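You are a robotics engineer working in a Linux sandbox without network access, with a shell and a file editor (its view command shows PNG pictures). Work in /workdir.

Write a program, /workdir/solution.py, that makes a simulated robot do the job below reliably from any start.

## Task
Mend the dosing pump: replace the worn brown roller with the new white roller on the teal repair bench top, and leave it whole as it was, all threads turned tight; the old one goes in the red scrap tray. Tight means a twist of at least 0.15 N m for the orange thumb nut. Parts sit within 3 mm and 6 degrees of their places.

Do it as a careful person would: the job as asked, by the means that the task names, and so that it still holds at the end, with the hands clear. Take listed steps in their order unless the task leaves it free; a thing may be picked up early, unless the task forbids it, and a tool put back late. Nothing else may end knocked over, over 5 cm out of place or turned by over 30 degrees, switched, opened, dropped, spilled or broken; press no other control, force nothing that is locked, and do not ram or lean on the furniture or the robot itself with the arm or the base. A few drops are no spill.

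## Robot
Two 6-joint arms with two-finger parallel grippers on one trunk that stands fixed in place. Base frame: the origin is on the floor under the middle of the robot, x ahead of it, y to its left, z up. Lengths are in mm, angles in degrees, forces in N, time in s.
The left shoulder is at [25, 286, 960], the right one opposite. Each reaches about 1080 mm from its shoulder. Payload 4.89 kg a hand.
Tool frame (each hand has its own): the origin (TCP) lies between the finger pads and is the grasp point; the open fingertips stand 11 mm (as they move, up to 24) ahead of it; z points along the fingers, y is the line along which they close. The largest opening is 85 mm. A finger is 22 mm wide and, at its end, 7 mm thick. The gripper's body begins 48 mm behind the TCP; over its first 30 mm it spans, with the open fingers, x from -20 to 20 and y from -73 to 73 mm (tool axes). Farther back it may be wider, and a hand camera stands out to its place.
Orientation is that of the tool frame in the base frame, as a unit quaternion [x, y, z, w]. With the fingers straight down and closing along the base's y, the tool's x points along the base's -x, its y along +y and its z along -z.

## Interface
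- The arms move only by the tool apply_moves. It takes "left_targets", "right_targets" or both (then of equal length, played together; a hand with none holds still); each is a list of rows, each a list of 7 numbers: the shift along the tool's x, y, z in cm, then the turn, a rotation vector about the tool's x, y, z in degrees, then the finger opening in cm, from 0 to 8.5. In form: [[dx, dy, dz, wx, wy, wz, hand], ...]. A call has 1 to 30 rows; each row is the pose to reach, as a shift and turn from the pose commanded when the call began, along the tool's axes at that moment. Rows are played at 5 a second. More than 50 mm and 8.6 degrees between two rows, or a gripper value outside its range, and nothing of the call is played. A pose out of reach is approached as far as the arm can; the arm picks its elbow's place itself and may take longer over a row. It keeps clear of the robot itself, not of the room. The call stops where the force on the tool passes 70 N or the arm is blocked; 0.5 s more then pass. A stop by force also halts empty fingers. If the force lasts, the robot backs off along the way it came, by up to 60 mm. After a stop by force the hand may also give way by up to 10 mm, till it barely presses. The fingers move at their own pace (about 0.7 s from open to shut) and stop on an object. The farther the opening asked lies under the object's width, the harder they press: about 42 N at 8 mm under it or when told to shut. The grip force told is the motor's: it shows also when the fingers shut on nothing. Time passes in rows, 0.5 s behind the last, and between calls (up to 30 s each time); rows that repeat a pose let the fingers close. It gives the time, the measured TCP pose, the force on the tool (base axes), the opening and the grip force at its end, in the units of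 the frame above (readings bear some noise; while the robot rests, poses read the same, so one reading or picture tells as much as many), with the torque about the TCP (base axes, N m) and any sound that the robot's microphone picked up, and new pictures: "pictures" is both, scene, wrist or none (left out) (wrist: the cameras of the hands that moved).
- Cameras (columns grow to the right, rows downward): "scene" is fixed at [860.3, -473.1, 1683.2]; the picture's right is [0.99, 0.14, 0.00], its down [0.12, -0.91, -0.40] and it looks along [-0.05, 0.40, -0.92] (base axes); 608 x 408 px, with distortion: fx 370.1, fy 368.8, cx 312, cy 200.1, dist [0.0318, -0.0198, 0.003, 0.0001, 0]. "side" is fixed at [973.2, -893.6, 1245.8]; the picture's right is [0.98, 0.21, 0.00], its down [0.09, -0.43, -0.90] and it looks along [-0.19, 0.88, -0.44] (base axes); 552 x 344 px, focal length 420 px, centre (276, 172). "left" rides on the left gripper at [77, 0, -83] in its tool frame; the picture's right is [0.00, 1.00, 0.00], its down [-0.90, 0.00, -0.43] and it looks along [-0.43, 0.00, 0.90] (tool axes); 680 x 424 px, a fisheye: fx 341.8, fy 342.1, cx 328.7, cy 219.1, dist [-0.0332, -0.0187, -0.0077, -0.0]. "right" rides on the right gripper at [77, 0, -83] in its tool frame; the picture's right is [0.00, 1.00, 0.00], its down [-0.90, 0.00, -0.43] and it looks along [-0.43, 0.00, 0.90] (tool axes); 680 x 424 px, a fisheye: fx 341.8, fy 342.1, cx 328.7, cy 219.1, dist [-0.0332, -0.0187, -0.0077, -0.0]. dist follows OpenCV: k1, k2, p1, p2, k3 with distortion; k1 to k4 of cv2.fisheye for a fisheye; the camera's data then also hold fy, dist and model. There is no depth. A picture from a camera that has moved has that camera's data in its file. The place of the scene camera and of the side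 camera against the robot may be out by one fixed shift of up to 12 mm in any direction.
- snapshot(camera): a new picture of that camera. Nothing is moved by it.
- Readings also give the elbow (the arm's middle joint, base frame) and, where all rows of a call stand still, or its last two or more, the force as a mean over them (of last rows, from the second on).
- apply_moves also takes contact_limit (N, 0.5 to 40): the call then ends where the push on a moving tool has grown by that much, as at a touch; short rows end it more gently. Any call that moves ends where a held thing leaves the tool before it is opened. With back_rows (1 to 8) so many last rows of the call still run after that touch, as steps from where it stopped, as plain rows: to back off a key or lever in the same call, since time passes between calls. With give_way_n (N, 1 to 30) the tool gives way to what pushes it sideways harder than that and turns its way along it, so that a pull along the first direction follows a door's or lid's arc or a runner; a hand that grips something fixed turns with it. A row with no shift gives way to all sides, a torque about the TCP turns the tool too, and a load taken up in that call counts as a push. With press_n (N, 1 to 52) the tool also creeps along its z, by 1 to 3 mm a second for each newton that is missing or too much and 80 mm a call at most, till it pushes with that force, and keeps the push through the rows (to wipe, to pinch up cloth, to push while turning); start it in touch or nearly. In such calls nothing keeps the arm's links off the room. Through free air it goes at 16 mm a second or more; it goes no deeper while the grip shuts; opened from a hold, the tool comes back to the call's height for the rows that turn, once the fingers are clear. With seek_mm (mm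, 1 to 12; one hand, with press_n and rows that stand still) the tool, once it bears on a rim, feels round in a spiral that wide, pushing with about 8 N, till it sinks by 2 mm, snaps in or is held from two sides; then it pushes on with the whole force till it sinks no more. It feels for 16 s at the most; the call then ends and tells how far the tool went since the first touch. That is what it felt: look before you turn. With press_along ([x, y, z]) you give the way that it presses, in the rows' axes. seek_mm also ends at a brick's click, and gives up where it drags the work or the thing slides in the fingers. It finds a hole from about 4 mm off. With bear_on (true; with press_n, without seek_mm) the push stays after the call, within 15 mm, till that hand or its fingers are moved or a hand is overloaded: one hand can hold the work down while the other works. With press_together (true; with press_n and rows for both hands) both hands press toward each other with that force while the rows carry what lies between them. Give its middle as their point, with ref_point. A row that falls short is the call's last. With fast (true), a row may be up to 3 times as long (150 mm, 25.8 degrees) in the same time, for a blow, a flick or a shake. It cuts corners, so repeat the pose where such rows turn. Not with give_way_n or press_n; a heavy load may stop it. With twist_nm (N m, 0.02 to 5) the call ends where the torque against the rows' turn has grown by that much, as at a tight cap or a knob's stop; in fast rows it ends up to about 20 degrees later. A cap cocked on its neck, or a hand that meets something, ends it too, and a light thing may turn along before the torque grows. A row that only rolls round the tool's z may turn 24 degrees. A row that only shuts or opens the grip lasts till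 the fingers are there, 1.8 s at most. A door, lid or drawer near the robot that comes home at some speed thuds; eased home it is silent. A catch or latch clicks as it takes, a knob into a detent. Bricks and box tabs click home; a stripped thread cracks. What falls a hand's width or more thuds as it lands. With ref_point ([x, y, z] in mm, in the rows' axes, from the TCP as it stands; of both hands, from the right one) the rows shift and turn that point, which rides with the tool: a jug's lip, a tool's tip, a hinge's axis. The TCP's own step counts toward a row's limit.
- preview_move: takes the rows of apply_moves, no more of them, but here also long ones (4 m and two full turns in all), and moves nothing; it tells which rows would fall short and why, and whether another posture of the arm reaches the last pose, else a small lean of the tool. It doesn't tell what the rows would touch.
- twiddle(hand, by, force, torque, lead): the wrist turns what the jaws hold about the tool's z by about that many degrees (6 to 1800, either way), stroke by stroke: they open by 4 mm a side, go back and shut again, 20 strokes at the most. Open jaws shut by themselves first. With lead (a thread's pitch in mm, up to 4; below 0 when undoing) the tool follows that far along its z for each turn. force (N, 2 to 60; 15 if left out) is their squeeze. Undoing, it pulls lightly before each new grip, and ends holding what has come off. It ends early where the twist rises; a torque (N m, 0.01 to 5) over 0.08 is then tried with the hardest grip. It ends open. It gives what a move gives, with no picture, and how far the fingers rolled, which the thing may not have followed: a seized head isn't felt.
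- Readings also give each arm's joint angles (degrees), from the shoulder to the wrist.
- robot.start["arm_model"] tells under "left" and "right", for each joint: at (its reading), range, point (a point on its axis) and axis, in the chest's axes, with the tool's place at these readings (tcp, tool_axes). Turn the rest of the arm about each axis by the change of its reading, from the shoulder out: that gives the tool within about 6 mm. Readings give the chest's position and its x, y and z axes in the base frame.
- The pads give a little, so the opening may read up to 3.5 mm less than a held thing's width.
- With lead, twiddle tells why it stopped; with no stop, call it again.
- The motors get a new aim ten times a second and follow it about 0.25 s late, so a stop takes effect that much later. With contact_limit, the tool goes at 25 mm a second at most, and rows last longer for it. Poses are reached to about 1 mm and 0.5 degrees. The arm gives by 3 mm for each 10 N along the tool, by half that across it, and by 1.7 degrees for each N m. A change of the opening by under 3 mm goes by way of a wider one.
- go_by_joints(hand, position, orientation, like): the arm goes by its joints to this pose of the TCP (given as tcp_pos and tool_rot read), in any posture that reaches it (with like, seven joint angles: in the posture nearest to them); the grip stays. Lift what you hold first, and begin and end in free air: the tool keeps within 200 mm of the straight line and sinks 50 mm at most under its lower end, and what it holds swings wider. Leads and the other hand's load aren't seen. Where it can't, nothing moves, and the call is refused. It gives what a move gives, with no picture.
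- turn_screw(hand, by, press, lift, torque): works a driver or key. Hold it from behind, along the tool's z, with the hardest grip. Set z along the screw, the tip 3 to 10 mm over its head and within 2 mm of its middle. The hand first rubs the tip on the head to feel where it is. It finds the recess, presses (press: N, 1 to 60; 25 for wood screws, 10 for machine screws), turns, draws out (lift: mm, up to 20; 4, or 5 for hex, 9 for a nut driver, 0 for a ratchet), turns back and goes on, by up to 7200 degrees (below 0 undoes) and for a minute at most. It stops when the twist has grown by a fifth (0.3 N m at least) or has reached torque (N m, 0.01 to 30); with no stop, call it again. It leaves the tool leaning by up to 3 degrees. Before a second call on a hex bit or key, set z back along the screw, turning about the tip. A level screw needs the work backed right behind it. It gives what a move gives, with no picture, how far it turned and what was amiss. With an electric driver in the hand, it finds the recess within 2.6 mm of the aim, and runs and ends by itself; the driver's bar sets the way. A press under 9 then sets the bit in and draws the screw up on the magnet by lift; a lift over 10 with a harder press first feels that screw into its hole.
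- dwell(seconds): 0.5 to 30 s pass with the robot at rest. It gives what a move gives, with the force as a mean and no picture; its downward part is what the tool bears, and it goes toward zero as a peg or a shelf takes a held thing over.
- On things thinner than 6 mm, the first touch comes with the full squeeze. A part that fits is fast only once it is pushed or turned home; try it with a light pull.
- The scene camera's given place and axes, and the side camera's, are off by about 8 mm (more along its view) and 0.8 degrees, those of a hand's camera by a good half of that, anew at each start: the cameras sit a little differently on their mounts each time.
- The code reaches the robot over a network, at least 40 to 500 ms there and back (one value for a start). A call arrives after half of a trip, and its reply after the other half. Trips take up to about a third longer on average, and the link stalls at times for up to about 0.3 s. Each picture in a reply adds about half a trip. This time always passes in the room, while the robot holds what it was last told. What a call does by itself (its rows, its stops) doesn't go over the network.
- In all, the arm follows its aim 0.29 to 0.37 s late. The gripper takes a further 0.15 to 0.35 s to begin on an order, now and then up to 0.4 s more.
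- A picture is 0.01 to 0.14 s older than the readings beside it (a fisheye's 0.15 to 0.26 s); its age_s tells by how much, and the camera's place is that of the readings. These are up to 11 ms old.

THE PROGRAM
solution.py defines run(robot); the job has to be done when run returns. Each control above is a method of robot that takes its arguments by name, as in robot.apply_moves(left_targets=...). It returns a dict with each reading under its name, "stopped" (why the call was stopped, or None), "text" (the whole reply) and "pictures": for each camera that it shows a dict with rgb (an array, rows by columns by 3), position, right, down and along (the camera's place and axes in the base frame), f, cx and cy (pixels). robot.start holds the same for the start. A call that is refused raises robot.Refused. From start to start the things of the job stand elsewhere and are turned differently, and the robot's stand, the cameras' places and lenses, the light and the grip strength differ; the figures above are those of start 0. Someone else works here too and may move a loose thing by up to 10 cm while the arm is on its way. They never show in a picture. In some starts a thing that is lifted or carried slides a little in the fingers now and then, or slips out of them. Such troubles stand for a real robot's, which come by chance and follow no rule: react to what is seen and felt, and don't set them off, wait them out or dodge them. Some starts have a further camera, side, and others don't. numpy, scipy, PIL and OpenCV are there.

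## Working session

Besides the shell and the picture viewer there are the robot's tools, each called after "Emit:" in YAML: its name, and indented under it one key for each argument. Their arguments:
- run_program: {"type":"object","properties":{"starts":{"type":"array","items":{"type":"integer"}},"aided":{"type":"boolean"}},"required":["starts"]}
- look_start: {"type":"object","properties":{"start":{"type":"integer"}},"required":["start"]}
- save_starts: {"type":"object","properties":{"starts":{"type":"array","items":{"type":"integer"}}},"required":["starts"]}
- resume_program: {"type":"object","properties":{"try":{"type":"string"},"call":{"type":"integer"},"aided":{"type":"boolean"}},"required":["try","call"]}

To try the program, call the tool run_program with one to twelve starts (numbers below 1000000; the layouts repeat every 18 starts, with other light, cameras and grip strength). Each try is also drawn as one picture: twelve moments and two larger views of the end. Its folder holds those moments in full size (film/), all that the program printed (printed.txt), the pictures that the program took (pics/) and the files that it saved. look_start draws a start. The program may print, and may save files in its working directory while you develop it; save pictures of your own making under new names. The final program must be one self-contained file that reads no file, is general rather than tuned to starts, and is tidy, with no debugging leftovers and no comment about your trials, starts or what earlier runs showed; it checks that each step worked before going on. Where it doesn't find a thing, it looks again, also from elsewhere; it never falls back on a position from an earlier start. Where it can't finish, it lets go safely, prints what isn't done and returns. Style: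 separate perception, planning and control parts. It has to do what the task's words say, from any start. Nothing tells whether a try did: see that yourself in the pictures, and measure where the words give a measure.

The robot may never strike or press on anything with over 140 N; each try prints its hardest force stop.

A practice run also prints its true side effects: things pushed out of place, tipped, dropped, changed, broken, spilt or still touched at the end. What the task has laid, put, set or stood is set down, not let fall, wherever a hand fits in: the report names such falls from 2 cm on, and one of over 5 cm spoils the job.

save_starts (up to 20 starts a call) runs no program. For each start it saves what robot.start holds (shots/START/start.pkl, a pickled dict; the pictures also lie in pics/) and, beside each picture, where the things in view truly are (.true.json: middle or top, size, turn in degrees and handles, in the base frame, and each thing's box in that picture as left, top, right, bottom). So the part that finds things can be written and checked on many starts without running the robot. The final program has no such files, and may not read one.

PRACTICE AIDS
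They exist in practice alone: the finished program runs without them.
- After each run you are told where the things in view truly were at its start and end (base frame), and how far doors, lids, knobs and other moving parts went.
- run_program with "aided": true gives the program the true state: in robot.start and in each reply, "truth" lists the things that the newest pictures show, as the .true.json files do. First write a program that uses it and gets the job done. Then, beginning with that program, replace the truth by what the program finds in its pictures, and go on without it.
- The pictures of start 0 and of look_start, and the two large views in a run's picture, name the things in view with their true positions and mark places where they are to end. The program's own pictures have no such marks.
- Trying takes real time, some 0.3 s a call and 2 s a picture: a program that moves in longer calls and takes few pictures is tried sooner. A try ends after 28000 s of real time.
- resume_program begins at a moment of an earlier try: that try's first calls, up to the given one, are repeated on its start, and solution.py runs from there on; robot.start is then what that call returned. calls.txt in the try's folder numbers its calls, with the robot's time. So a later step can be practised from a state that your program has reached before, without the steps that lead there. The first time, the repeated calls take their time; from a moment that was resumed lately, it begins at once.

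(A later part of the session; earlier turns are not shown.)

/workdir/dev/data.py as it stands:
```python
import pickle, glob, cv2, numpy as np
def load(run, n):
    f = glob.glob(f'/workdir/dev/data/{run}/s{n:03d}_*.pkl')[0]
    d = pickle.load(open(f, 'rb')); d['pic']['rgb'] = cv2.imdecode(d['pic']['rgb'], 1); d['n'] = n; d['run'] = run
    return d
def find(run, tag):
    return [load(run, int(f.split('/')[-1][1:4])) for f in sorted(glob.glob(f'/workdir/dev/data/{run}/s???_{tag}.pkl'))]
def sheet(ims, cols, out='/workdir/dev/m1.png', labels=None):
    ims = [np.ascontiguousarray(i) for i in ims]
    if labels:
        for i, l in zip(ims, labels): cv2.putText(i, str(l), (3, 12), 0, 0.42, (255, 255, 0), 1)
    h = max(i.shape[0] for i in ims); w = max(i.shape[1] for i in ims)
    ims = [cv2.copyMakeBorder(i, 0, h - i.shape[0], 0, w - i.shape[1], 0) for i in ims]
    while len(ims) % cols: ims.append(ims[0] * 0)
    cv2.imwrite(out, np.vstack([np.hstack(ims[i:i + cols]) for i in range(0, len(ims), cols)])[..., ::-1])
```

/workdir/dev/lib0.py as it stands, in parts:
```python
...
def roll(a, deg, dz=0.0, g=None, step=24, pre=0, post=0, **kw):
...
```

View /workdir/dev/m1.png

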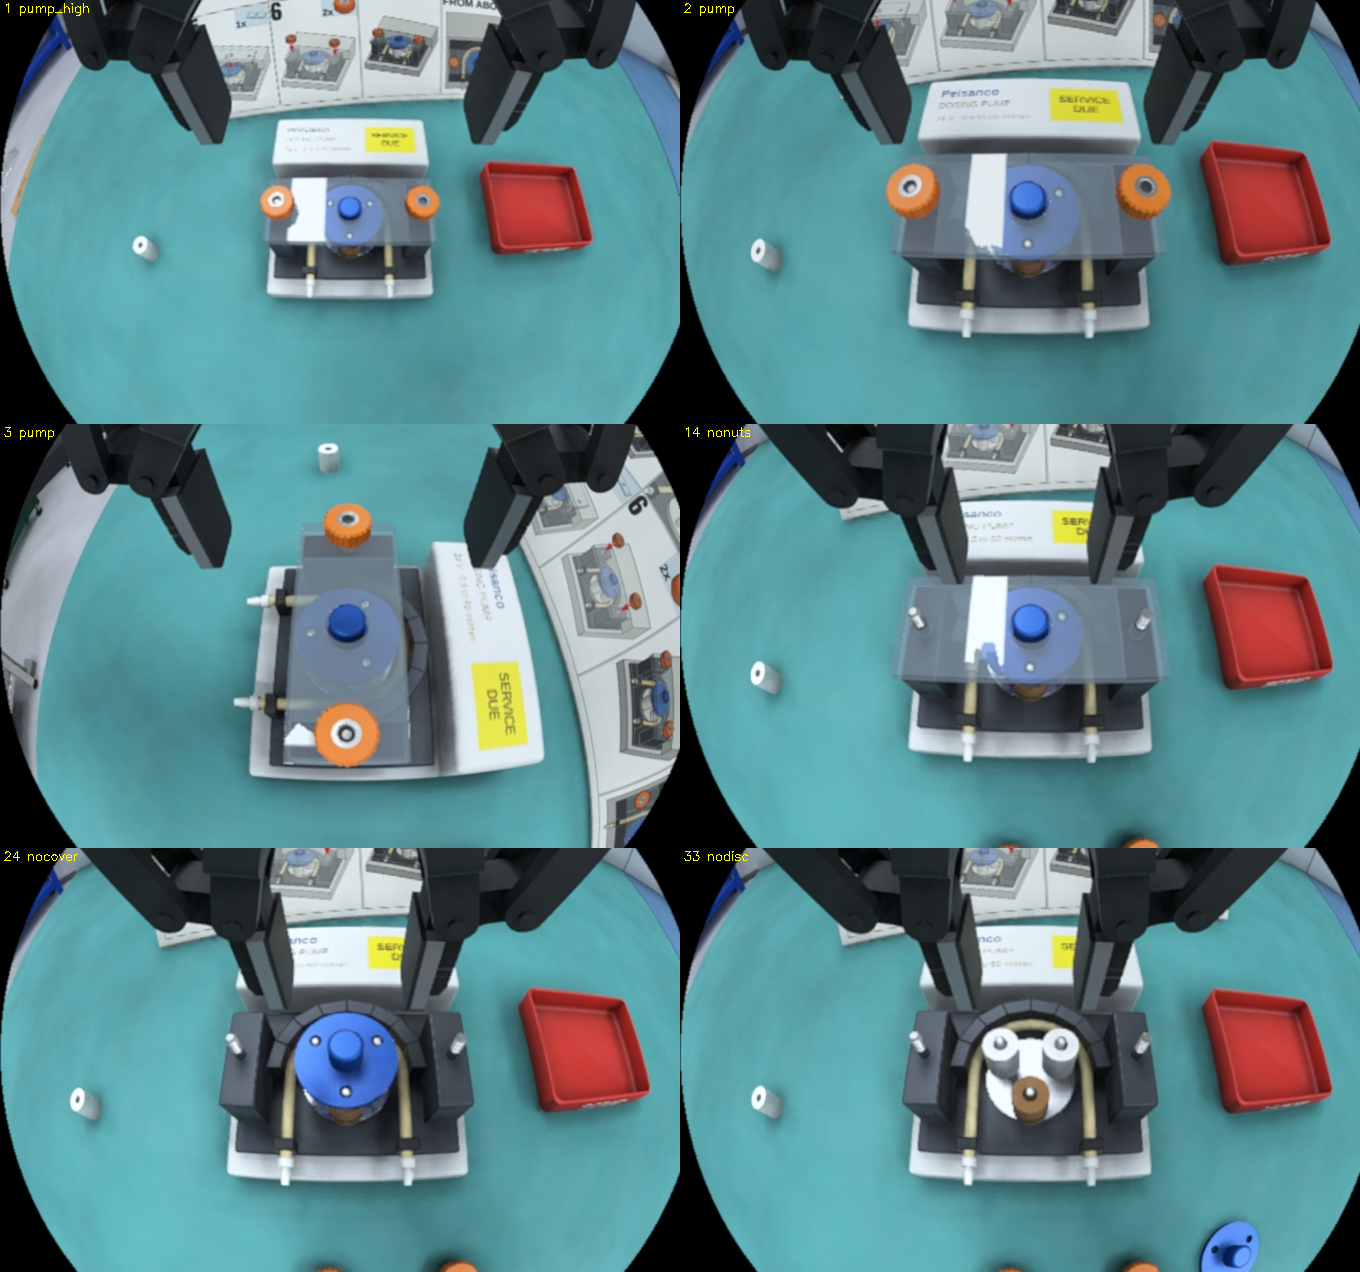

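```bash
cd /workdir/dev; ls data/r7_4 | tr '\n' ' '; cat > a.py <<'E'
from data import *
ims=[];L=[]
for n in (7,8,17,20,21,22,30,31,36,41,44,46,50,52,59,68):
    d=load('r7_4',n); ims.append(d['pic']['rgb'][::-1,::-1][20:340,140:560]); L.append(f"{n} {d['tag']}")
sheet(ims,4,labels=L)
E
python3 a.py
```

```text
s001_pump_high.pkl s002_pump.pkl s003_pump.pkl s004_pump.pkl s005_pump.pkl s006_nut_lifted.pkl s007_nut_held.pkl s008_nut_parked30.pkl s009_nut_parked70.pkl s010_nut_lifted.pkl s011_nut_held.pkl s012_nut_parked30.pkl s013_nut_parked70.pkl s014_nonuts.pkl s015_cover_pre.pkl s016_cover_pre1.pkl s017_cover_pre2.pkl s018_cover_grip.pkl s019_cover_lifted.pkl s020_cover_held.pkl s021_cover_parked30.pkl s022_cover_parked70.pkl s023_cover_side.pkl s024_nocover.pkl s025_disc_pre.pkl s026_disc_pre1.pkl s027_disc_pre2.pkl s028_disc_grip.pkl s029_disc_lifted.pkl s030_disc_held.pkl s031_disc_parked30.pkl s032_disc_parked70.pkl s033_nodisc.pkl s034_worn_pre.pkl s035_worn_pre.pkl s036_worn_pre1.pkl s037_worn_pre2.pkl s038_worn_grip.pkl s039_worn_lifted.pkl s040_worn_lifted2.pkl s041_tray_over.pkl s042_tray_done.pkl s043_noworn.pkl s044_pin.pkl s045_white_pre.pkl s046_white_pre1.pkl s047_white_pre2.pkl s048_white_grip.pkl s049_white_lifted.pkl s050_white_over.pkl s051_white_touch.pkl s052_white_in.pkl s053_white_in2.pkl s054_blue_rotor_disc_pre.pkl s055_blue_rotor_disc_pre1.pkl s056_blue_rotor_disc_pre2.pkl s057_blue_rotor_disc_grip.pkl s058_blue_rotor_disc_lifted.pkl s059_blue_rotor_disc_over.pkl s060_blue_rotor_disc_touch.pkl s061_blue_rotor_disc_in.pkl s062_clear_pump_cover_pre.pkl s063_clear_pump_cover_pre1.pkl s064_clear_pump_cover_pre2.pkl s065_clear_pump_cover_grip.pkl s066_clear_pump_cover_lifted.pkl s067_clear_pump_cover_over.pkl s068_clear_pump_cover_touch.pkl s069_clear_pump_cover_in.pkl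 s070_nut_pre.pkl s071_nut_pre1.pkl s072_nut_pre2.pkl s073_nut_grip.pkl s074_nut_lifted.pkl s075_nut_over.pkl s076_nut_touch.pkl s077_screw.pkl s078_screw.pkl s079_screw.pkl s080_screw.pkl s081_screw.pkl s082_screw.pkl s083_screw.pkl s084_nut_done.pkl s085_nut_pre.pkl s086_nut_pre1.pkl s087_nut_pre2.pkl s088_nut_grip.pkl s089_nut_lifted.pkl s090_nut_over.pkl s091_nut_touch.pkl s092_nut_seek.pkl s093_screw.pkl s094_screw.pkl s095_screw.pkl s096_screw.pkl s097_screw.pkl s098_screw.pkl s099_screw.pkl s100_nut_done.pkl s101_end.pkl 
```

View /workdir/dev/m1.png

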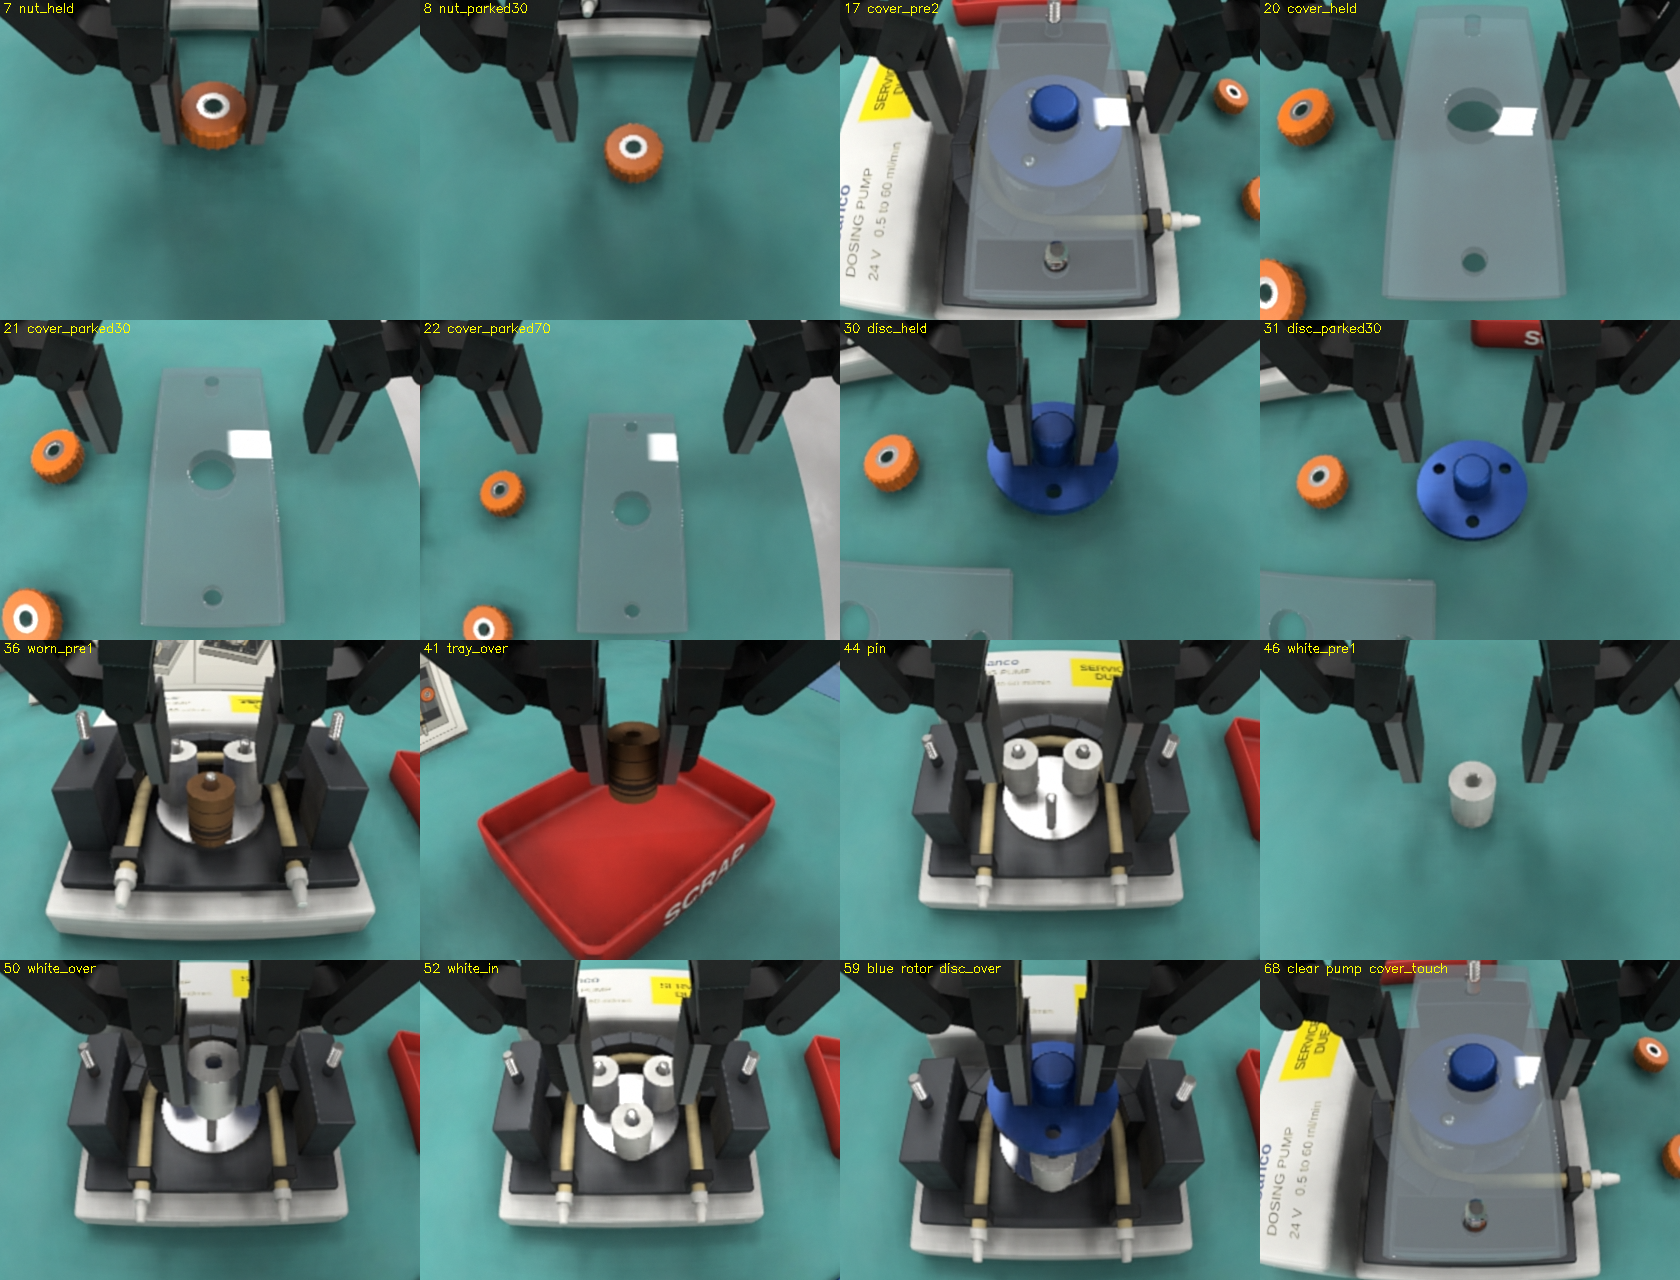

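```bash
cd /workdir/dev; cat > a.py <<'E'
from data import *
import glob,os
runs=sorted(os.listdir('data'))
def proj(pic,P):
    R=np.array([pic['right'],pic['down'],pic['along']]); q=(np.atleast_2d(P)-pic['position'])@R.T
    K=np.array([[pic['f'],0,pic['cx']],[0,pic['fy'],pic['cy']],[0,0,1]])
    return cv2.fisheye.projectPoints(q[None].astype(float),np.zeros(3),np.zeros(3),K,pic['dist'])[0][0]
for r in runs:
    d=load(r,2); im=d['pic']['rgb'].astype(float)
    hsv=cv2.cvtColor(d['pic']['rgb'],cv2.COLOR_RGB2HSV_FULL).astype(float); H=hsv[...,0]*360/256; S=hsv[...,1]/255; V=hsv[...,2]
    out=r.ljust(6)
    for name,m in (('teal',(H>150)&(H<200)&(S>.3)&(V>50)),('or',(H>15)&(H<40)&(S>.55)&(V>120)),('blue',(H>205)&(H<240)&(S>.7)&(V>60)),('red',((H<12)|(H>345))&(S>.6)&(V>60)),('yel',(H>48)&(H<70)&(S>.5)&(V>120)),('wh',(S<.12)&(V>170))):
        out+=f" {name} {np.median(im[m],0).astype(int) if m.any() else None}"
    out+=f" fing {np.median(im[340:400,480:520].reshape(-1,3),0).astype(int)} f {d['pic']['f']} {d['pic']['rgb'].shape[:2]}"
    print(out)
E
python3 a.py; python3 - <<'E'
import pickle,cv2,numpy as np
for s in range(18):
    st=pickle.load(open(f'/workdir/shots/{s}/start.pkl','rb')); p=st['pictures']['scene']; im=p['rgb']
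    hsv=cv2.cvtColor(im,cv2.COLOR_RGB2HSV_FULL).astype(float); H=hsv[...,0]*360/256; S=hsv[...,1]/255; V=hsv[...,2]
    m=(H>150)&(H<200)&(S>.25)&(V>50)
    print(s,im.shape[:2],p['f'],p['position'],p['model'],np.median(im[m],0),st['right_tcp_pos'],st['left_tcp_pos'],st['pictures']['right']['model'],st['chest position'])
E
```

```text
r7_0   teal [ 81 151 157] or [212 126  56] blue [ 20  44 116] red [157  50  47] yel [215 214  58] wh [198 207 210] fing [28 33 35] f 341.8 (424, 680)
r7_15  teal [ 95 168 164] or [242 130  51] blue [ 20  48 118] red [174  56  50] yel [245 227  44] wh [222 222 213] fing [32 36 35] f 341.8 (424, 680)
r7_4   teal [ 93 162 157] or [237 129  51] blue [ 21  49 119] red [173  51  44] yel [243 226  46] wh [221 220 211] fing [30 34 33] f 341.8 (424, 680)
r7_5   teal [ 77 136 135] or [212 111  45] blue [ 18  40 103] red [154  44  39] yel [221 203  41] wh [200 200 198] fing [22 26 26] f 341.8 (424, 680)
r8_1   teal [101 176 166] or [240 144  65] blue [ 24  54 124] red [205  56  44] yel [254 253  91] wh [225 229 221] fing [38 40 37] f 341.8 (424, 680)
r8_10  teal [ 98 171 164] or [239 133  55] blue [ 23  49 117] red [184  54  46] yel [239 227  58] wh [217 217 206] fing [31 35 33] f 341.8 (424, 680)
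r8_11  teal [ 83 153 150] or [219 121  47] blue [ 21  47 116] red [160  47  41] yel [226 217  41] wh [206 213 206] fing [24 29 29] f 341.8 (424, 680)
r8_12  teal [104 176 168] or [252 139  53] blue [ 24  55 129] red [203  55  46] yel [254 246  53] wh [249 240 226] fing [32 36 35] f 341.8 (424, 680)
r8_13  teal [ 86 149 141] or [239 130  51] blue [17 41 99] red [180  52  43] yel [238 218  44] wh [222 216 203] fing [31 33 30] f 341.8 (424, 680)
r8_2   teal [ 86 153 148] or [232 127  48] blue [ 18  42 106] red [168  49  42] yel [236 220  44] wh [215 213 203] fing [29 32 32] f 341.8 (424, 680)
r8_3   teal [ 91 153 144] or [231 125  53] blue [18 39 93] red [182  53  44] yel [238 216  52] wh [229 219 208] fing [32 33 31] f 341.8 (424, 680)
r8_5   teal [ 74 133 132] or [211 112  45] blue [ 19  40 103] red [154  44  38] yel [220 202  40] wh [199 199 197] fing [22 26 26] f 341.8 (424, 680)
r8_6   teal [ 88 149 140] or [240 125  47] blue [17 40 97] red [180  52  43] yel [242 217  37] wh [223 214 202] fing [30 32 30] f 341.8 (424, 680)
r8_7   teal [ 67 116 116] or [191  96  39] blue [17 34 89] red [137  38  34] yel [195 174  32] wh [181 175 174] fing [21 22 23] f 341.8 (424, 680)
r8_8   teal [ 69 124 119] or [190 100  40] blue [14 32 81] red [145  40  34] yel [192 176  33] wh [183 182 176] fing [15 18 17] f 341.8 (424, 680)
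r8_9   teal [ 90 168 167] or [244 145  61] blue [ 21  48 120] red [184  60  53] yel [252 249  62] wh [224 234 226] fing [28 35 35] f 341.8 (424, 680)
0 (408, 608) 370.1 [ 860.3 -473.1 1683.2] radial [ 96. 169. 170.] [587.0, -356.0, 1071.2] [603.5, 139.5, 1100.8] fisheye [0.0, 0.2, 960.0]
1 (408, 608) 511.0 [ 472.3 -245.7 1793.1] radial [113. 190. 176.] [569.1, -332.2, 1077.7] [536.1, 164.0, 1073.2] fisheye [-0.1, -0.0, 960.0]
2 (408, 608) 517.0 [ 545.1 -194.7 1778.3] radial [ 91. 153. 147.] [510.7, -376.7, 1009.8] [554.0, 85.2, 1058.6] fisheye [-0.1, -0.0, 960.0]
3 (408, 608) 552.8 [ 729.2 -410.1 1773.4] radial [108. 178. 163.] [609.8, -422.6, 1028.7] [552.2, 96.0, 1066.4] fisheye [-0.1, 0.0, 959.9]
4 (408, 608) 470.7 [ 601.  -395.2 1759. ] radial [ 88. 147. 139.] [446.0, -442.9, 1010.6] [553.3, 89.6, 1016.0] fisheye [-0.1, -0.0, 960.0]
5 (408, 608) 480.2 [ 713.6 -307.3 1723.9] radial [ 82. 148. 146.] [527.1, -351.5, 1034.6] [626.2, 96.8, 1031.8] fisheye [-0.1, 0.0, 960.0]
6 (408, 608) 552.8 [ 524.1  -10.1 1773.8] radial [ 79. 135. 126.] [578.3, -435.3, 1063.5] [601.2, 184.9, 1085.7] fisheye [0.0, 0.3, 960.1]
7 (408, 608) 539.1 [ 606.9 -201.3 1810.7] radial [ 72. 135. 142.] [513.5, -365.4, 1007.6] [533.8, 171.3, 1102.9] fisheye [0.1, -0.2, 960.0]
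8 (408, 608) 552.8 [ 583.3 -391.5 1794.9] radial [ 77. 142. 139.] [645.4, -370.6, 1057.8] [534.4, 169.3, 1015.4] fisheye [0.0, 0.2, 959.9]
9 (408, 608) 552.8 [ 655.3 -294.  1730.2] radial [ 80. 146. 143.] [545.8, -273.9, 1002.6] [551.5, 100.1, 1067.1] fisheye [-0.1, 0.0, 959.9]
10 (408, 608) 552.8 [ 660.7 -467.8 2072.3] radial [ 94. 163. 156.] [659.1, -355.9, 1016.6] [605.2, 166.1, 1080.4] fisheye [-0.1, 0.0, 960.2]
11 (408, 608) 552.8 [ 684.3 -329.1 1742.9] radial [ 89. 163. 159.] [496.7, -259.6, 1092.3] [666.5, 223.4, 1063.7] fisheye [0.1, -0.1, 960.2]
12 (408, 608) 424.4 [ 492.1  -96.8 1716. ] radial [ 88. 153. 148.] [498.0, -256.8, 1090.3] [611.6, 110.8, 1074.6] fisheye [0.1, -0.1, 960.0]
13 (408, 608) 552.8 [ 788.9 -457.6 1748.8] radial [ 97. 164. 153.] [563.0, -329.8, 1093.3] [650.1, 192.3, 1005.8] fisheye [0.0, -0.1, 959.9]
14 (408, 608) 552.8 [ 747.5 -349.7 1707.6] radial [ 96. 165. 160.] [708.2, -387.3, 1034.9] [665.9, 159.6, 995.9] fisheye [-0.0, -0.1, 960.0]
15 (408, 608) 429.4 [ 786.8 -463.8 1704.1] radial [102. 176. 169.] [545.8, -399.9, 1062.4] [556.6, 67.1, 1098.4] fisheye [0.1, 0.1, 960.1]
16 (408, 608) 427.1 [ 558.3 -237.3 1751. ] radial [ 88. 161. 166.] [514.3, -401.3, 1014.0] [546.3, 125.9, 1029.1] fisheye [-0.1, 0.1, 960.1]
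17 (408, 608) 382.3 [ 865.3 -414.3 1719. ] radial [ 84. 143. 137.] [605.3, -444.8, 1091.4] [540.5, 148.1, 1100.9] fisheye [0.1, 0.2, 960.0]
```

```bash
cd /workdir/dev; cat > a.py <<'E'
from data import *
ims=[]
for s in range(18):
    st=pickle.load(open(f'/workdir/shots/{s}/start.pkl','rb')); ims.append(cv2.resize(st['pictures']['scene']['rgb'],None,fx=.75,fy=.75,interpolation=cv2.INTER_AREA))
sheet(ims,4,labels=range(18))
ims=[];L=[]
for r,n,c in (('r7_4',7,(329,305)),('r7_4',3,(332,115)),('r7_4',90,(329,290)),('r7_0',2,(447,232)),('r7_4',31,(329,235)),('r8_9',12,(329,200)),('r7_4',46,(329,250)),('r7_4',41,(329,300))):
    d=load(r,n); x,y=c; ims.append(cv2.resize(d['pic']['rgb'][y-65:y+65,x-65:x+65][::-1,::-1],None,fx=3.2,fy=3.2,interpolation=cv2.INTER_CUBIC)); L.append(f"{n} {d['tag']}")
sheet(ims,4,out='m0.png',labels=L)
E
python3 a.py
```

```text
(no output)
```

View /workdir/dev/m1.png

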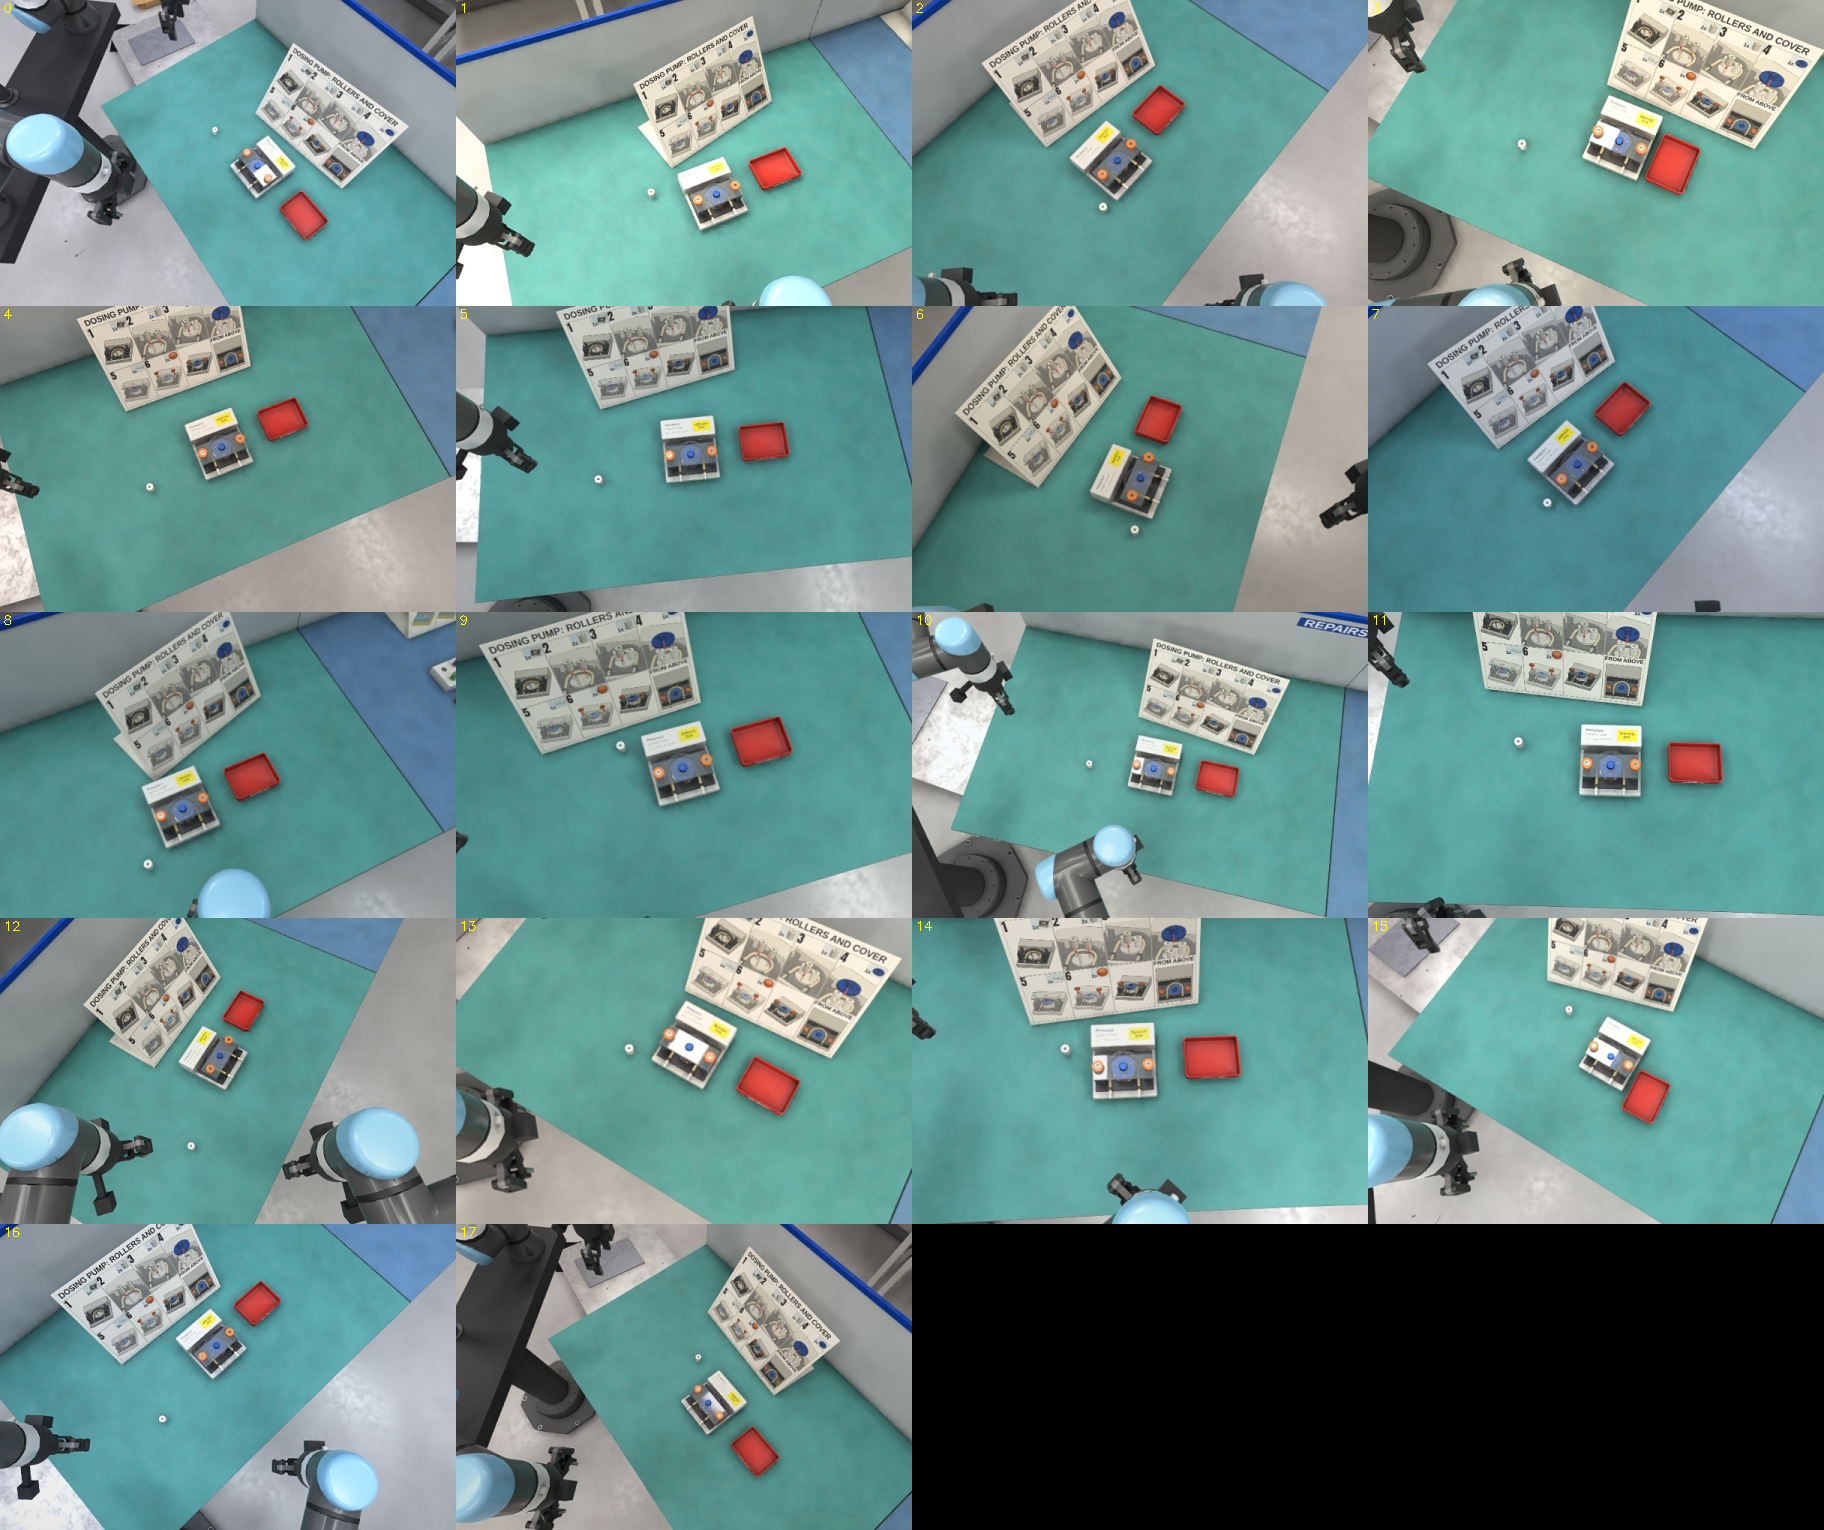

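View /workdir/dev/m0.png

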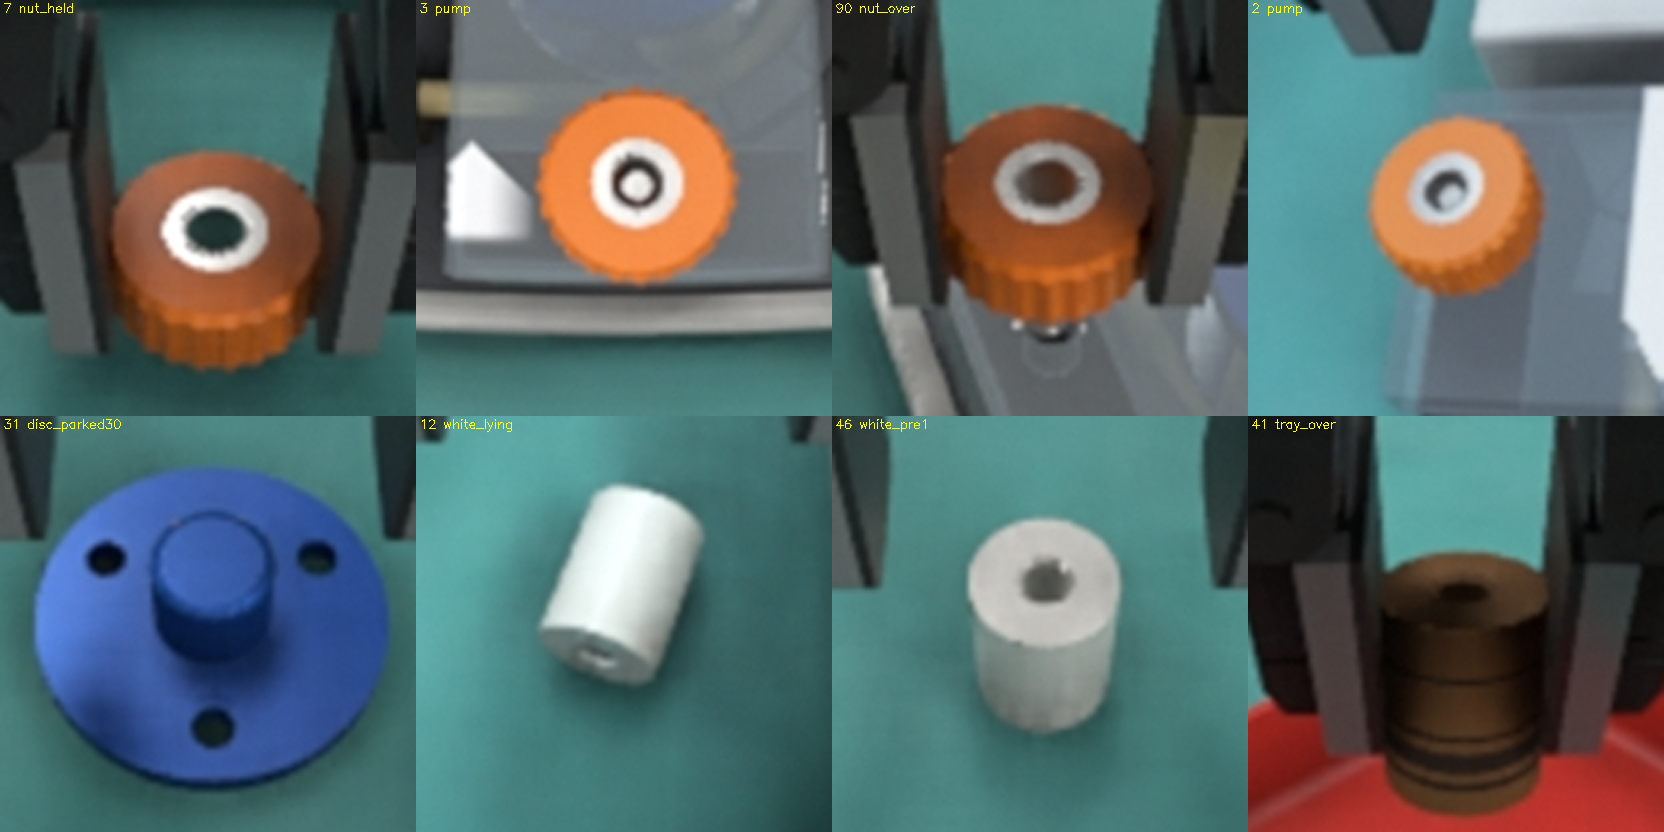

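```bash
mkdir -p /workdir/dev/src; cd /workdir/dev; cat > core.py <<'E'
import numpy as np, cv2
from scipy.optimize import least_squares
from scipy.spatial.transform import Rotation
from scipy import ndimage

X, Y, Z = np.eye(3)
def unit(v):
    return v / np.maximum(np.linalg.norm(v, axis=-1, keepdims=True), 1e-9)
def turned(axis, degrees):
    return Rotation.from_rotvec(np.radians(degrees) * np.asarray(axis, float)).as_matrix()

class Pose:
    def __init__(self, p, R=None):
        self.p = np.array(p, float)
        self.R = np.eye(3) if R is None else np.array(R, float)
    def __mul__(self, other):
        return Pose(self.p + self.R @ other.p, self.R @ other.R)
    def inverse(self):
        return Pose(-self.R.T @ self.p, self.R.T)
    def apply(self, points):
        return np.asarray(points) @ self.R.T + self.p
    def nudged(self, twist):
        return Pose(self.p + twist[:3], cv2.Rodrigues(np.radians(twist[3:]))[0] @ self.R)

def cylinder(radius, low, high, at=(0, 0), n=40):
    a = np.arange(n) * 2 * np.pi / n
    rim = np.c_[at[0] + radius * np.cos(a), at[1] + radius * np.sin(a)]
    return np.vstack([np.c_[rim, np.full(n, z)] for z in {low, high}])
def box(x, y, z):
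    return np.array([(a, b, c) for a in x for b in y for c in z], float)

class View:
    def __init__(self, picture, mount=np.zeros(6)):
        self.rgb = np.ascontiguousarray(picture['rgb'])
        self.smooth = cv2.GaussianBlur(self.rgb.astype(np.float32), (0, 0), 0.6)
        self.hsv = cv2.cvtColor(self.smooth, cv2.COLOR_RGB2HSV)
        self.K = np.array([[picture['f'], 0, picture['cx']], [0, picture.get('fy', picture['f']), picture['cy']], [0, 0, 1.]])
        self.f = picture['f']
        self.dist = np.array(picture.get('dist', np.zeros(5)), float)
        self.fisheye = picture.get('model') == 'fisheye'
        axes = np.array([picture['right'], picture['down'], picture['along']]).T
        self.stated = Pose(picture['position'], Rotation.from_matrix(axes).as_matrix())
        self.remount(mount)
        self.hidden = np.zeros(self.rgb.shape[:2], bool)
    def remount(self, mount):
        self.pose = self.stated * Pose(np.zeros(3)).nudged(mount)
    def pixels(self, points):
        q = self.pose.inverse().apply(np.atleast_2d(points))
        q[:, 2] = np.maximum(q[:, 2], 0.15 * np.hypot(q[:, 0], q[:, 1]) + 1e-6)
        if self.fisheye:
            return cv2.fisheye.projectPoints(q[None], np.zeros(3), np.zeros(3), self.K, self.dist[:4])[0][0]
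        return cv2.projectPoints(q, np.zeros(3), np.zeros(3), self.K, self.dist)[0][:, 0]
    def own_rays(self, pixels):
        q = np.array(pixels, float).reshape(-1, 1, 2)
        q = cv2.fisheye.undistortPoints(q, self.K, self.dist[:4]) if self.fisheye else cv2.undistortPoints(q, self.K, self.dist)
        return unit(np.c_[q[:, 0], np.ones(len(q))])
    def on_level(self, pixels, z):
        d = self.own_rays(pixels) @ self.pose.R.T
        return self.pose.p + d * ((z - self.pose.p[2]) / np.minimum(d[:, 2], -1e-3))[:, None]
    def sample(self, image, pixels):
        px = np.asarray(pixels, np.float32)
        return cv2.remap(image, px[..., 0], px[..., 1], cv2.INTER_LINEAR, borderMode=cv2.BORDER_REPLICATE)
    def mask(self, colour):
        h, s, v = self.hsv.transpose(2, 0, 1)
        h0, h1, s0, s1, v0 = COLOURS[colour]
        return ((h - h0) % 360 <= h1 - h0) & (s >= s0) & (s <= s1) & (v >= v0) & ~self.hidden
    def edges(self, region):
        soft = cv2.GaussianBlur(region.astype(np.float32), (0, 0), 1.5)
        rows, cols = np.nonzero(region & ~ndimage.binary_erosion(region, border_value=1))
        if len(rows) < 5: return np.zeros((0, 2))
        normal = -unit(np.c_[cv2.Sobel(soft, -1, 1, 0)[rows, cols], cv2.Sobel(soft, -1, 0, 1)[rows, cols]])
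        at = np.c_[cols, rows] + 0.5 * normal
        steps = np.linspace(-3, 3, 13)
        for _ in range(2):
            line = at[:, None] + steps[:, None] * normal[:, None]
            profile = self.sample(self.smooth, line)
            contrast = profile[:, :2].mean(1) - profile[:, -2:].mean(1)
            size = np.linalg.norm(contrast, axis=1)
            share = np.einsum('nkc,nc->nk', profile - profile[:, -2:].mean(1)[:, None], contrast) / np.maximum(size, 1)[:, None] ** 2
            at = at + normal * np.clip(np.clip(share, 0, 1).sum(1) * 0.5 - 3.25, -1.2, 1.2)[:, None]
        clear = self.sample(self.hidden.astype(np.float32), line).max(1) < 0.5
        return at[clear & (size > 12)]

COLOURS = dict(teal=(150, 198, .25, 1, 25), orange=(11, 42, .45, 1, 35), blue=(205, 250, .5, 1, 25), red=(-20, 11, .5, 1, 40),
               yellow=(46, 72, .45, 1, 90), brown=(12, 40, .35, 1, 15), white=(0, 360, 0, .22, 75))

def hull_distance(corners, points):
    hull = cv2.convexHull(corners.astype(np.float32), returnPoints=False)[:, 0]
    a = corners[hull]
    side = np.roll(a, -1, 0) - a
    normal = unit(np.c_[side[:, 1], -side[:, 0]])
    return (points @ normal.T - (a * normal).sum(1)).max(1)

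def outline_distance(model, pose, view, rays):
    seen = view.pose.inverse() * pose
    w = unit(seen.p); u = unit(np.cross(Y, w)); basis = np.array([u, np.cross(w, u), w]).T
    def flat(q):
        q = q @ basis
        return view.f * q[:, :2] / np.maximum(q[:, 2:], 0.05 * np.linalg.norm(q, axis=1, keepdims=True))
    points = flat(rays)
    d = np.min([hull_distance(flat(seen.apply(s)), points) for s in model['solids']], 0)
    for facing, rim in model['holes']:
        if facing * seen.R[:, 2] @ w < -0.2:
            d = np.maximum(d, -hull_distance(flat(seen.apply(rim)), points))
    return d
E
cat > t1.py <<'E'
from data import *; from core import *
import os,sys,time
def nut(r=13,h=10,rr=6,hr=0.5):
    return dict(solids=[cylinder(r,15-h-hr,15-hr),cylinder(7,0,6)],holes=[(1,cylinder(rr,15,15))])
def blob(v,colour,P,rad):
    m=v.mask(colour); n,lab,st,cen=cv2.connectedComponentsWithStats(m.astype(np.uint8))
    px=v.pixels(P)[0]; s=v.f/np.linalg.norm(P-v.pose.p)
    ok=[i for i in range(1,n) if st[i,4]>0.3*np.pi*(rad*s)**2]
    i=min(ok,key=lambda i:np.linalg.norm(cen[i]-px))
    return lab==i
for run in sorted(os.listdir('data')):
    D=[load(run,n) for n in range(1,6)]
    T=[np.array(t['centre']) for t in D[0]['truth'] if 'nut' in t['name']]
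    V=[View(d['pic']) for d in D]
    obs=[(v,k,v.own_rays(v.edges(blob(v,'orange',T[k],13)))) for v in V for k in (0,1)]
    def res(x):
        for v in V: v.remount(x[:6])
        m=nut(*x[10:14])
        out=[outline_distance(m,Pose([*(T[k][:2]+x[6+2*k:8+2*k]),814]),v,r) for v,k,r in obs]
        return np.concatenate(out+[x[:3]/4,x[3:6]/.5])
    t0=time.time()
    s=least_squares(res,np.r_[np.zeros(10),13,10,6,.5],loss='soft_l1',f_scale=.5,diff_step=None)
    x=s.x; N=[T[k][:2]+x[6+2*k:8+2*k] for k in (0,1)]
    print(run.ljust(6),'mount',x[:6].round(2),'err',x[6:10].round(2),'c',np.mean(N,0).round(2),'sep %.2f yaw %.2f'%(np.linalg.norm(N[0]-N[1]),np.degrees(np.arctan2(*(N[1]-N[0])[::-1]))),'shape',x[10:].round(2),'med %.2f t %.1f'%(np.median(abs(s.fun)),time.time()-t0))
E
python3 t1.py
```

```text
r7_0   mount [-2.33  0.85  4.54  0.03  0.39 -0.32] err [ 0.47 -0.17 -0.23 -0.1 ] c [ 886.12 -150.63] sep 111.89 yaw -44.87 shape [12.96  8.58  6.02  1.04] med 0.24 t 1.8
r7_15  mount [ 2.32  0.1  -5.68 -0.51  0.34 -0.59] err [ 0.25 -0.6  -0.03 -0.2 ] c [ 886.11 -221.9 ] sep 111.96 yaw -44.60 shape [12.94  8.81  6.01  0.94] med 0.21 t 1.8
r7_4   mount [ 0.78  1.49 -6.41  0.57 -0.05 -0.83] err [-0.82 -0.83  0.9   0.15] c [ 850.54 -256.84] sep 112.26 yaw -44.02 shape [12.99  8.76  6.02  0.96] med 0.21 t 1.9
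r7_5   mount [-2.92  2.41 -2.22 -0.31 -0.28 -0.65] err [-0.01 -0.15 -0.45  0.76] c [ 885.77 -150.19] sep 111.48 yaw -44.46 shape [12.87  8.73  5.95  0.95] med 0.19 t 1.9
r8_1   mount [-10.13  14.97 123.29   6.48  13.46 -14.35] err [ 29.81 -34.32 -28.95  33.52] c [ 886.43 -150.9 ] sep 23.99 yaw -27.73 shape [ 2.89 -0.66  2.37 -1.66] med 3.70 t 6.4
r8_10  mount [ 1.54  0.95  6.16 -0.05  0.53 -0.09] err [ 0.1  -0.04 -0.17  0.48] c [ 885.96 -150.28] sep 111.88 yaw -44.55 shape [12.98  8.5   6.02  1.02] med 0.19 t 2.8
r8_11  mount [-0.35  0.68 -2.57 -0.2   0.26 -1.22] err [-0.55 -1.16 -0.03  0.55] c [ 885.71 -150.81] sep 111.62 yaw -43.83 shape [12.9   8.72  5.94  0.95] med 0.23 t 2.4
r8_12  mount [-2.74 -6.1  -0.95 -0.66  0.2  -0.78] err [-0.46 -0.81  0.2  -0.37] c [ 885.87 -151.09] sep 112.60 yaw -44.24 shape [13.09  8.75  6.01  0.82] med 0.27 t 3.6
r8_13  mount [-1.98  0.48 -2.57 -0.12  0.26  0.13] err [-0.03 -0.46  0.15 -0.95] c [ 886.06 -151.21] sep 112.91 yaw -44.76 shape [13.09  8.78  6.    1.05] med 0.21 t 3.4
r8_2   mount [-1.4  -1.94  3.81  0.34  0.28 -0.58] err [ 0.04  0.25 -0.19  0.44] c [ 885.92 -150.15] sep 112.14 yaw -44.65 shape [12.99  8.78  5.98  0.98] med 0.25 t 2.5
r8_3   mount [-0.75 -2.6  -1.29 -0.19 -0.23 -0.76] err [-0.15 -0.91 -0.27 -0.4 ] c [ 885.79 -151.15] sep 111.99 yaw -44.50 shape [12.99  8.67  5.99  0.98] med 0.23 t 3.6
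r8_5   mount [-2.54  2.1  -2.43 -0.38 -0.42  0.2 ] err [ 0.58  0.48 -0.99 -0.01] c [ 885.8  -150.27] sep 111.67 yaw -45.38 shape [12.87  8.81  5.97  0.92] med 0.23 t 3.1
r8_6   mount [-5.99  0.3  -2.87 -0.3   0.49 -0.9 ] err [-0.12 -0.45  1.51  0.31] c [ 886.69 -150.57] sep 113.07 yaw -43.79 shape [13.12  8.76  6.04  1.02] med 0.20 t 3.0
r8_7   mount [-0.87  7.92  3.51 -0.16  0.35 -0.76] err [-0.33 -0.3   0.17  0.15] c [ 885.92 -150.57] sep 112.48 yaw -44.30 shape [13.02  8.79  6.01  1.  ] med 0.21 t 4.3
r8_8   mount [-2.62 -0.9   1.8  -0.33  0.22 -0.88] err [ 0.14 -0.26  0.17  0.18] c [ 886.15 -150.54] sep 112.15 yaw -44.47 shape [12.94  8.87  5.98  0.95] med 0.21 t 3.8
r8_9   mount [-1.9   2.02 -0.84 -0.19  0.46 -0.33] err [ 0.75 -0.14 -0.01  0.05] c [ 886.37 -150.54] sep 111.76 yaw -44.84 shape [12.94  8.64  6.03  0.95] med 0.22 t 3.3
```

```bash
cd /workdir/dev; cat > cal.py <<'E'
from data import *; from core import *
import os,sys,time,pickle
NUT=dict(solids=[cylinder(13,5.25,14),cylinder(7,0,6)],holes=[(1,cylinder(6,15,15))])
def blob(v,colour,P,rad,m=None):
    m=v.mask(colour) if m is None else m
    n,lab,st,cen=cv2.connectedComponentsWithStats(m.astype(np.uint8))
    px=v.pixels(P)[0]; s=v.f/np.linalg.norm(P-v.pose.p)
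    ok=[i for i in range(1,n) if st[i,4]>0.25*np.pi*(rad*s)**2]
    i=min(ok,key=lambda i:np.linalg.norm(cen[i]-px))
    return lab==i
U=np.array([1,-1,0])/2**.5
if __name__=='__main__':
  out={}
  for run in sorted(os.listdir('data')):
    D=[load(run,n) for n in range(2,6)]
    T=[np.array(t['centre']) for t in D[0]['truth'] if 'nut' in t['name']]
    c=np.mean(T,0); c[2]=814
    V=[View(d['pic']) for d in D]
    obs=[(v,k,v.own_rays(v.edges(blob(v,'orange',T[k],13)))) for v in V for k in (0,1)]
    def res(x):
        for v in V: v.remount(x[:6])
        o=[outline_distance(NUT,Pose(c+[*x[6:8],0]+U*56*(2*k-1)),v,r) for v,k,r in obs]
        return np.concatenate(o+[x[:3]/4,x[3:6]/.5])
    s=least_squares(res,np.zeros(8),loss='soft_l1',f_scale=.5); x=s.x
    out[run]=(x[:6],c+[*x[6:8],0])
    print(run.ljust(6),x[:6].round(2),out[run][1].round(2),np.median(abs(s.fun)).round(2))
  pickle.dump(out,open('cal.pkl','wb'))
E
python3 cal.py
```

```text
r7_0   [-2.15  1.28  4.27  0.19  0.33 -0.2 ] [ 886.12 -150.63  814.  ] 0.21
r7_15  [ 2.86  0.41 -5.82 -0.41  0.18 -0.23] [ 886.1  -221.91  814.  ] 0.2
r7_4   [ 2.1   1.97 -6.11  0.73 -0.46  0.05] [ 850.53 -256.83  814.  ] 0.21
r7_5   [-2.25  2.92 -3.11 -0.11 -0.51 -0.16] [ 885.77 -150.19  814.  ] 0.18
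r8_1   [-11.29  -0.43   1.76  -0.12   0.14   0.19] [ 886.01 -150.72  814.  ] 0.31
r8_10  [2.13 1.21 5.97 0.05 0.33 0.31] [ 885.96 -150.27  814.  ] 0.19
r8_11  [ 1.2   1.45 -3.31  0.08 -0.23 -0.17] [ 885.71 -150.81  814.  ] 0.21
r8_12  [-1.68 -5.07 -0.25 -0.29 -0.11 -0.1 ] [ 885.88 -151.08  814.  ] 0.22
r8_13  [-1.64  0.21 -1.24 -0.24  0.15  0.34] [ 886.05 -151.2   814.  ] 0.19
r8_2   [-0.91 -1.51  3.88  0.5   0.12 -0.27] [ 885.92 -150.15  814.  ] 0.24
r8_3   [-0.09 -1.89 -1.47  0.06 -0.43 -0.31] [ 885.79 -151.15  814.  ] 0.2
r8_5   [-3.12  2.32 -2.99 -0.3  -0.23 -0.14] [ 885.8  -150.27  814.  ] 0.23
r8_6   [-4.28  0.41 -1.43 -0.26 -0.04  0.19] [ 886.68 -150.57  814.  ] 0.21
r8_7   [-0.04  7.9   4.13 -0.17  0.05 -0.13] [ 885.92 -150.57  814.  ] 0.2
r8_8   [-1.92 -0.67  1.88 -0.24 -0.01 -0.41] [ 886.15 -150.54  814.  ] 0.21
r8_9   [-1.68  2.26 -1.21 -0.09  0.39 -0.18] [ 886.37 -150.54  814.  ] 0.19
```

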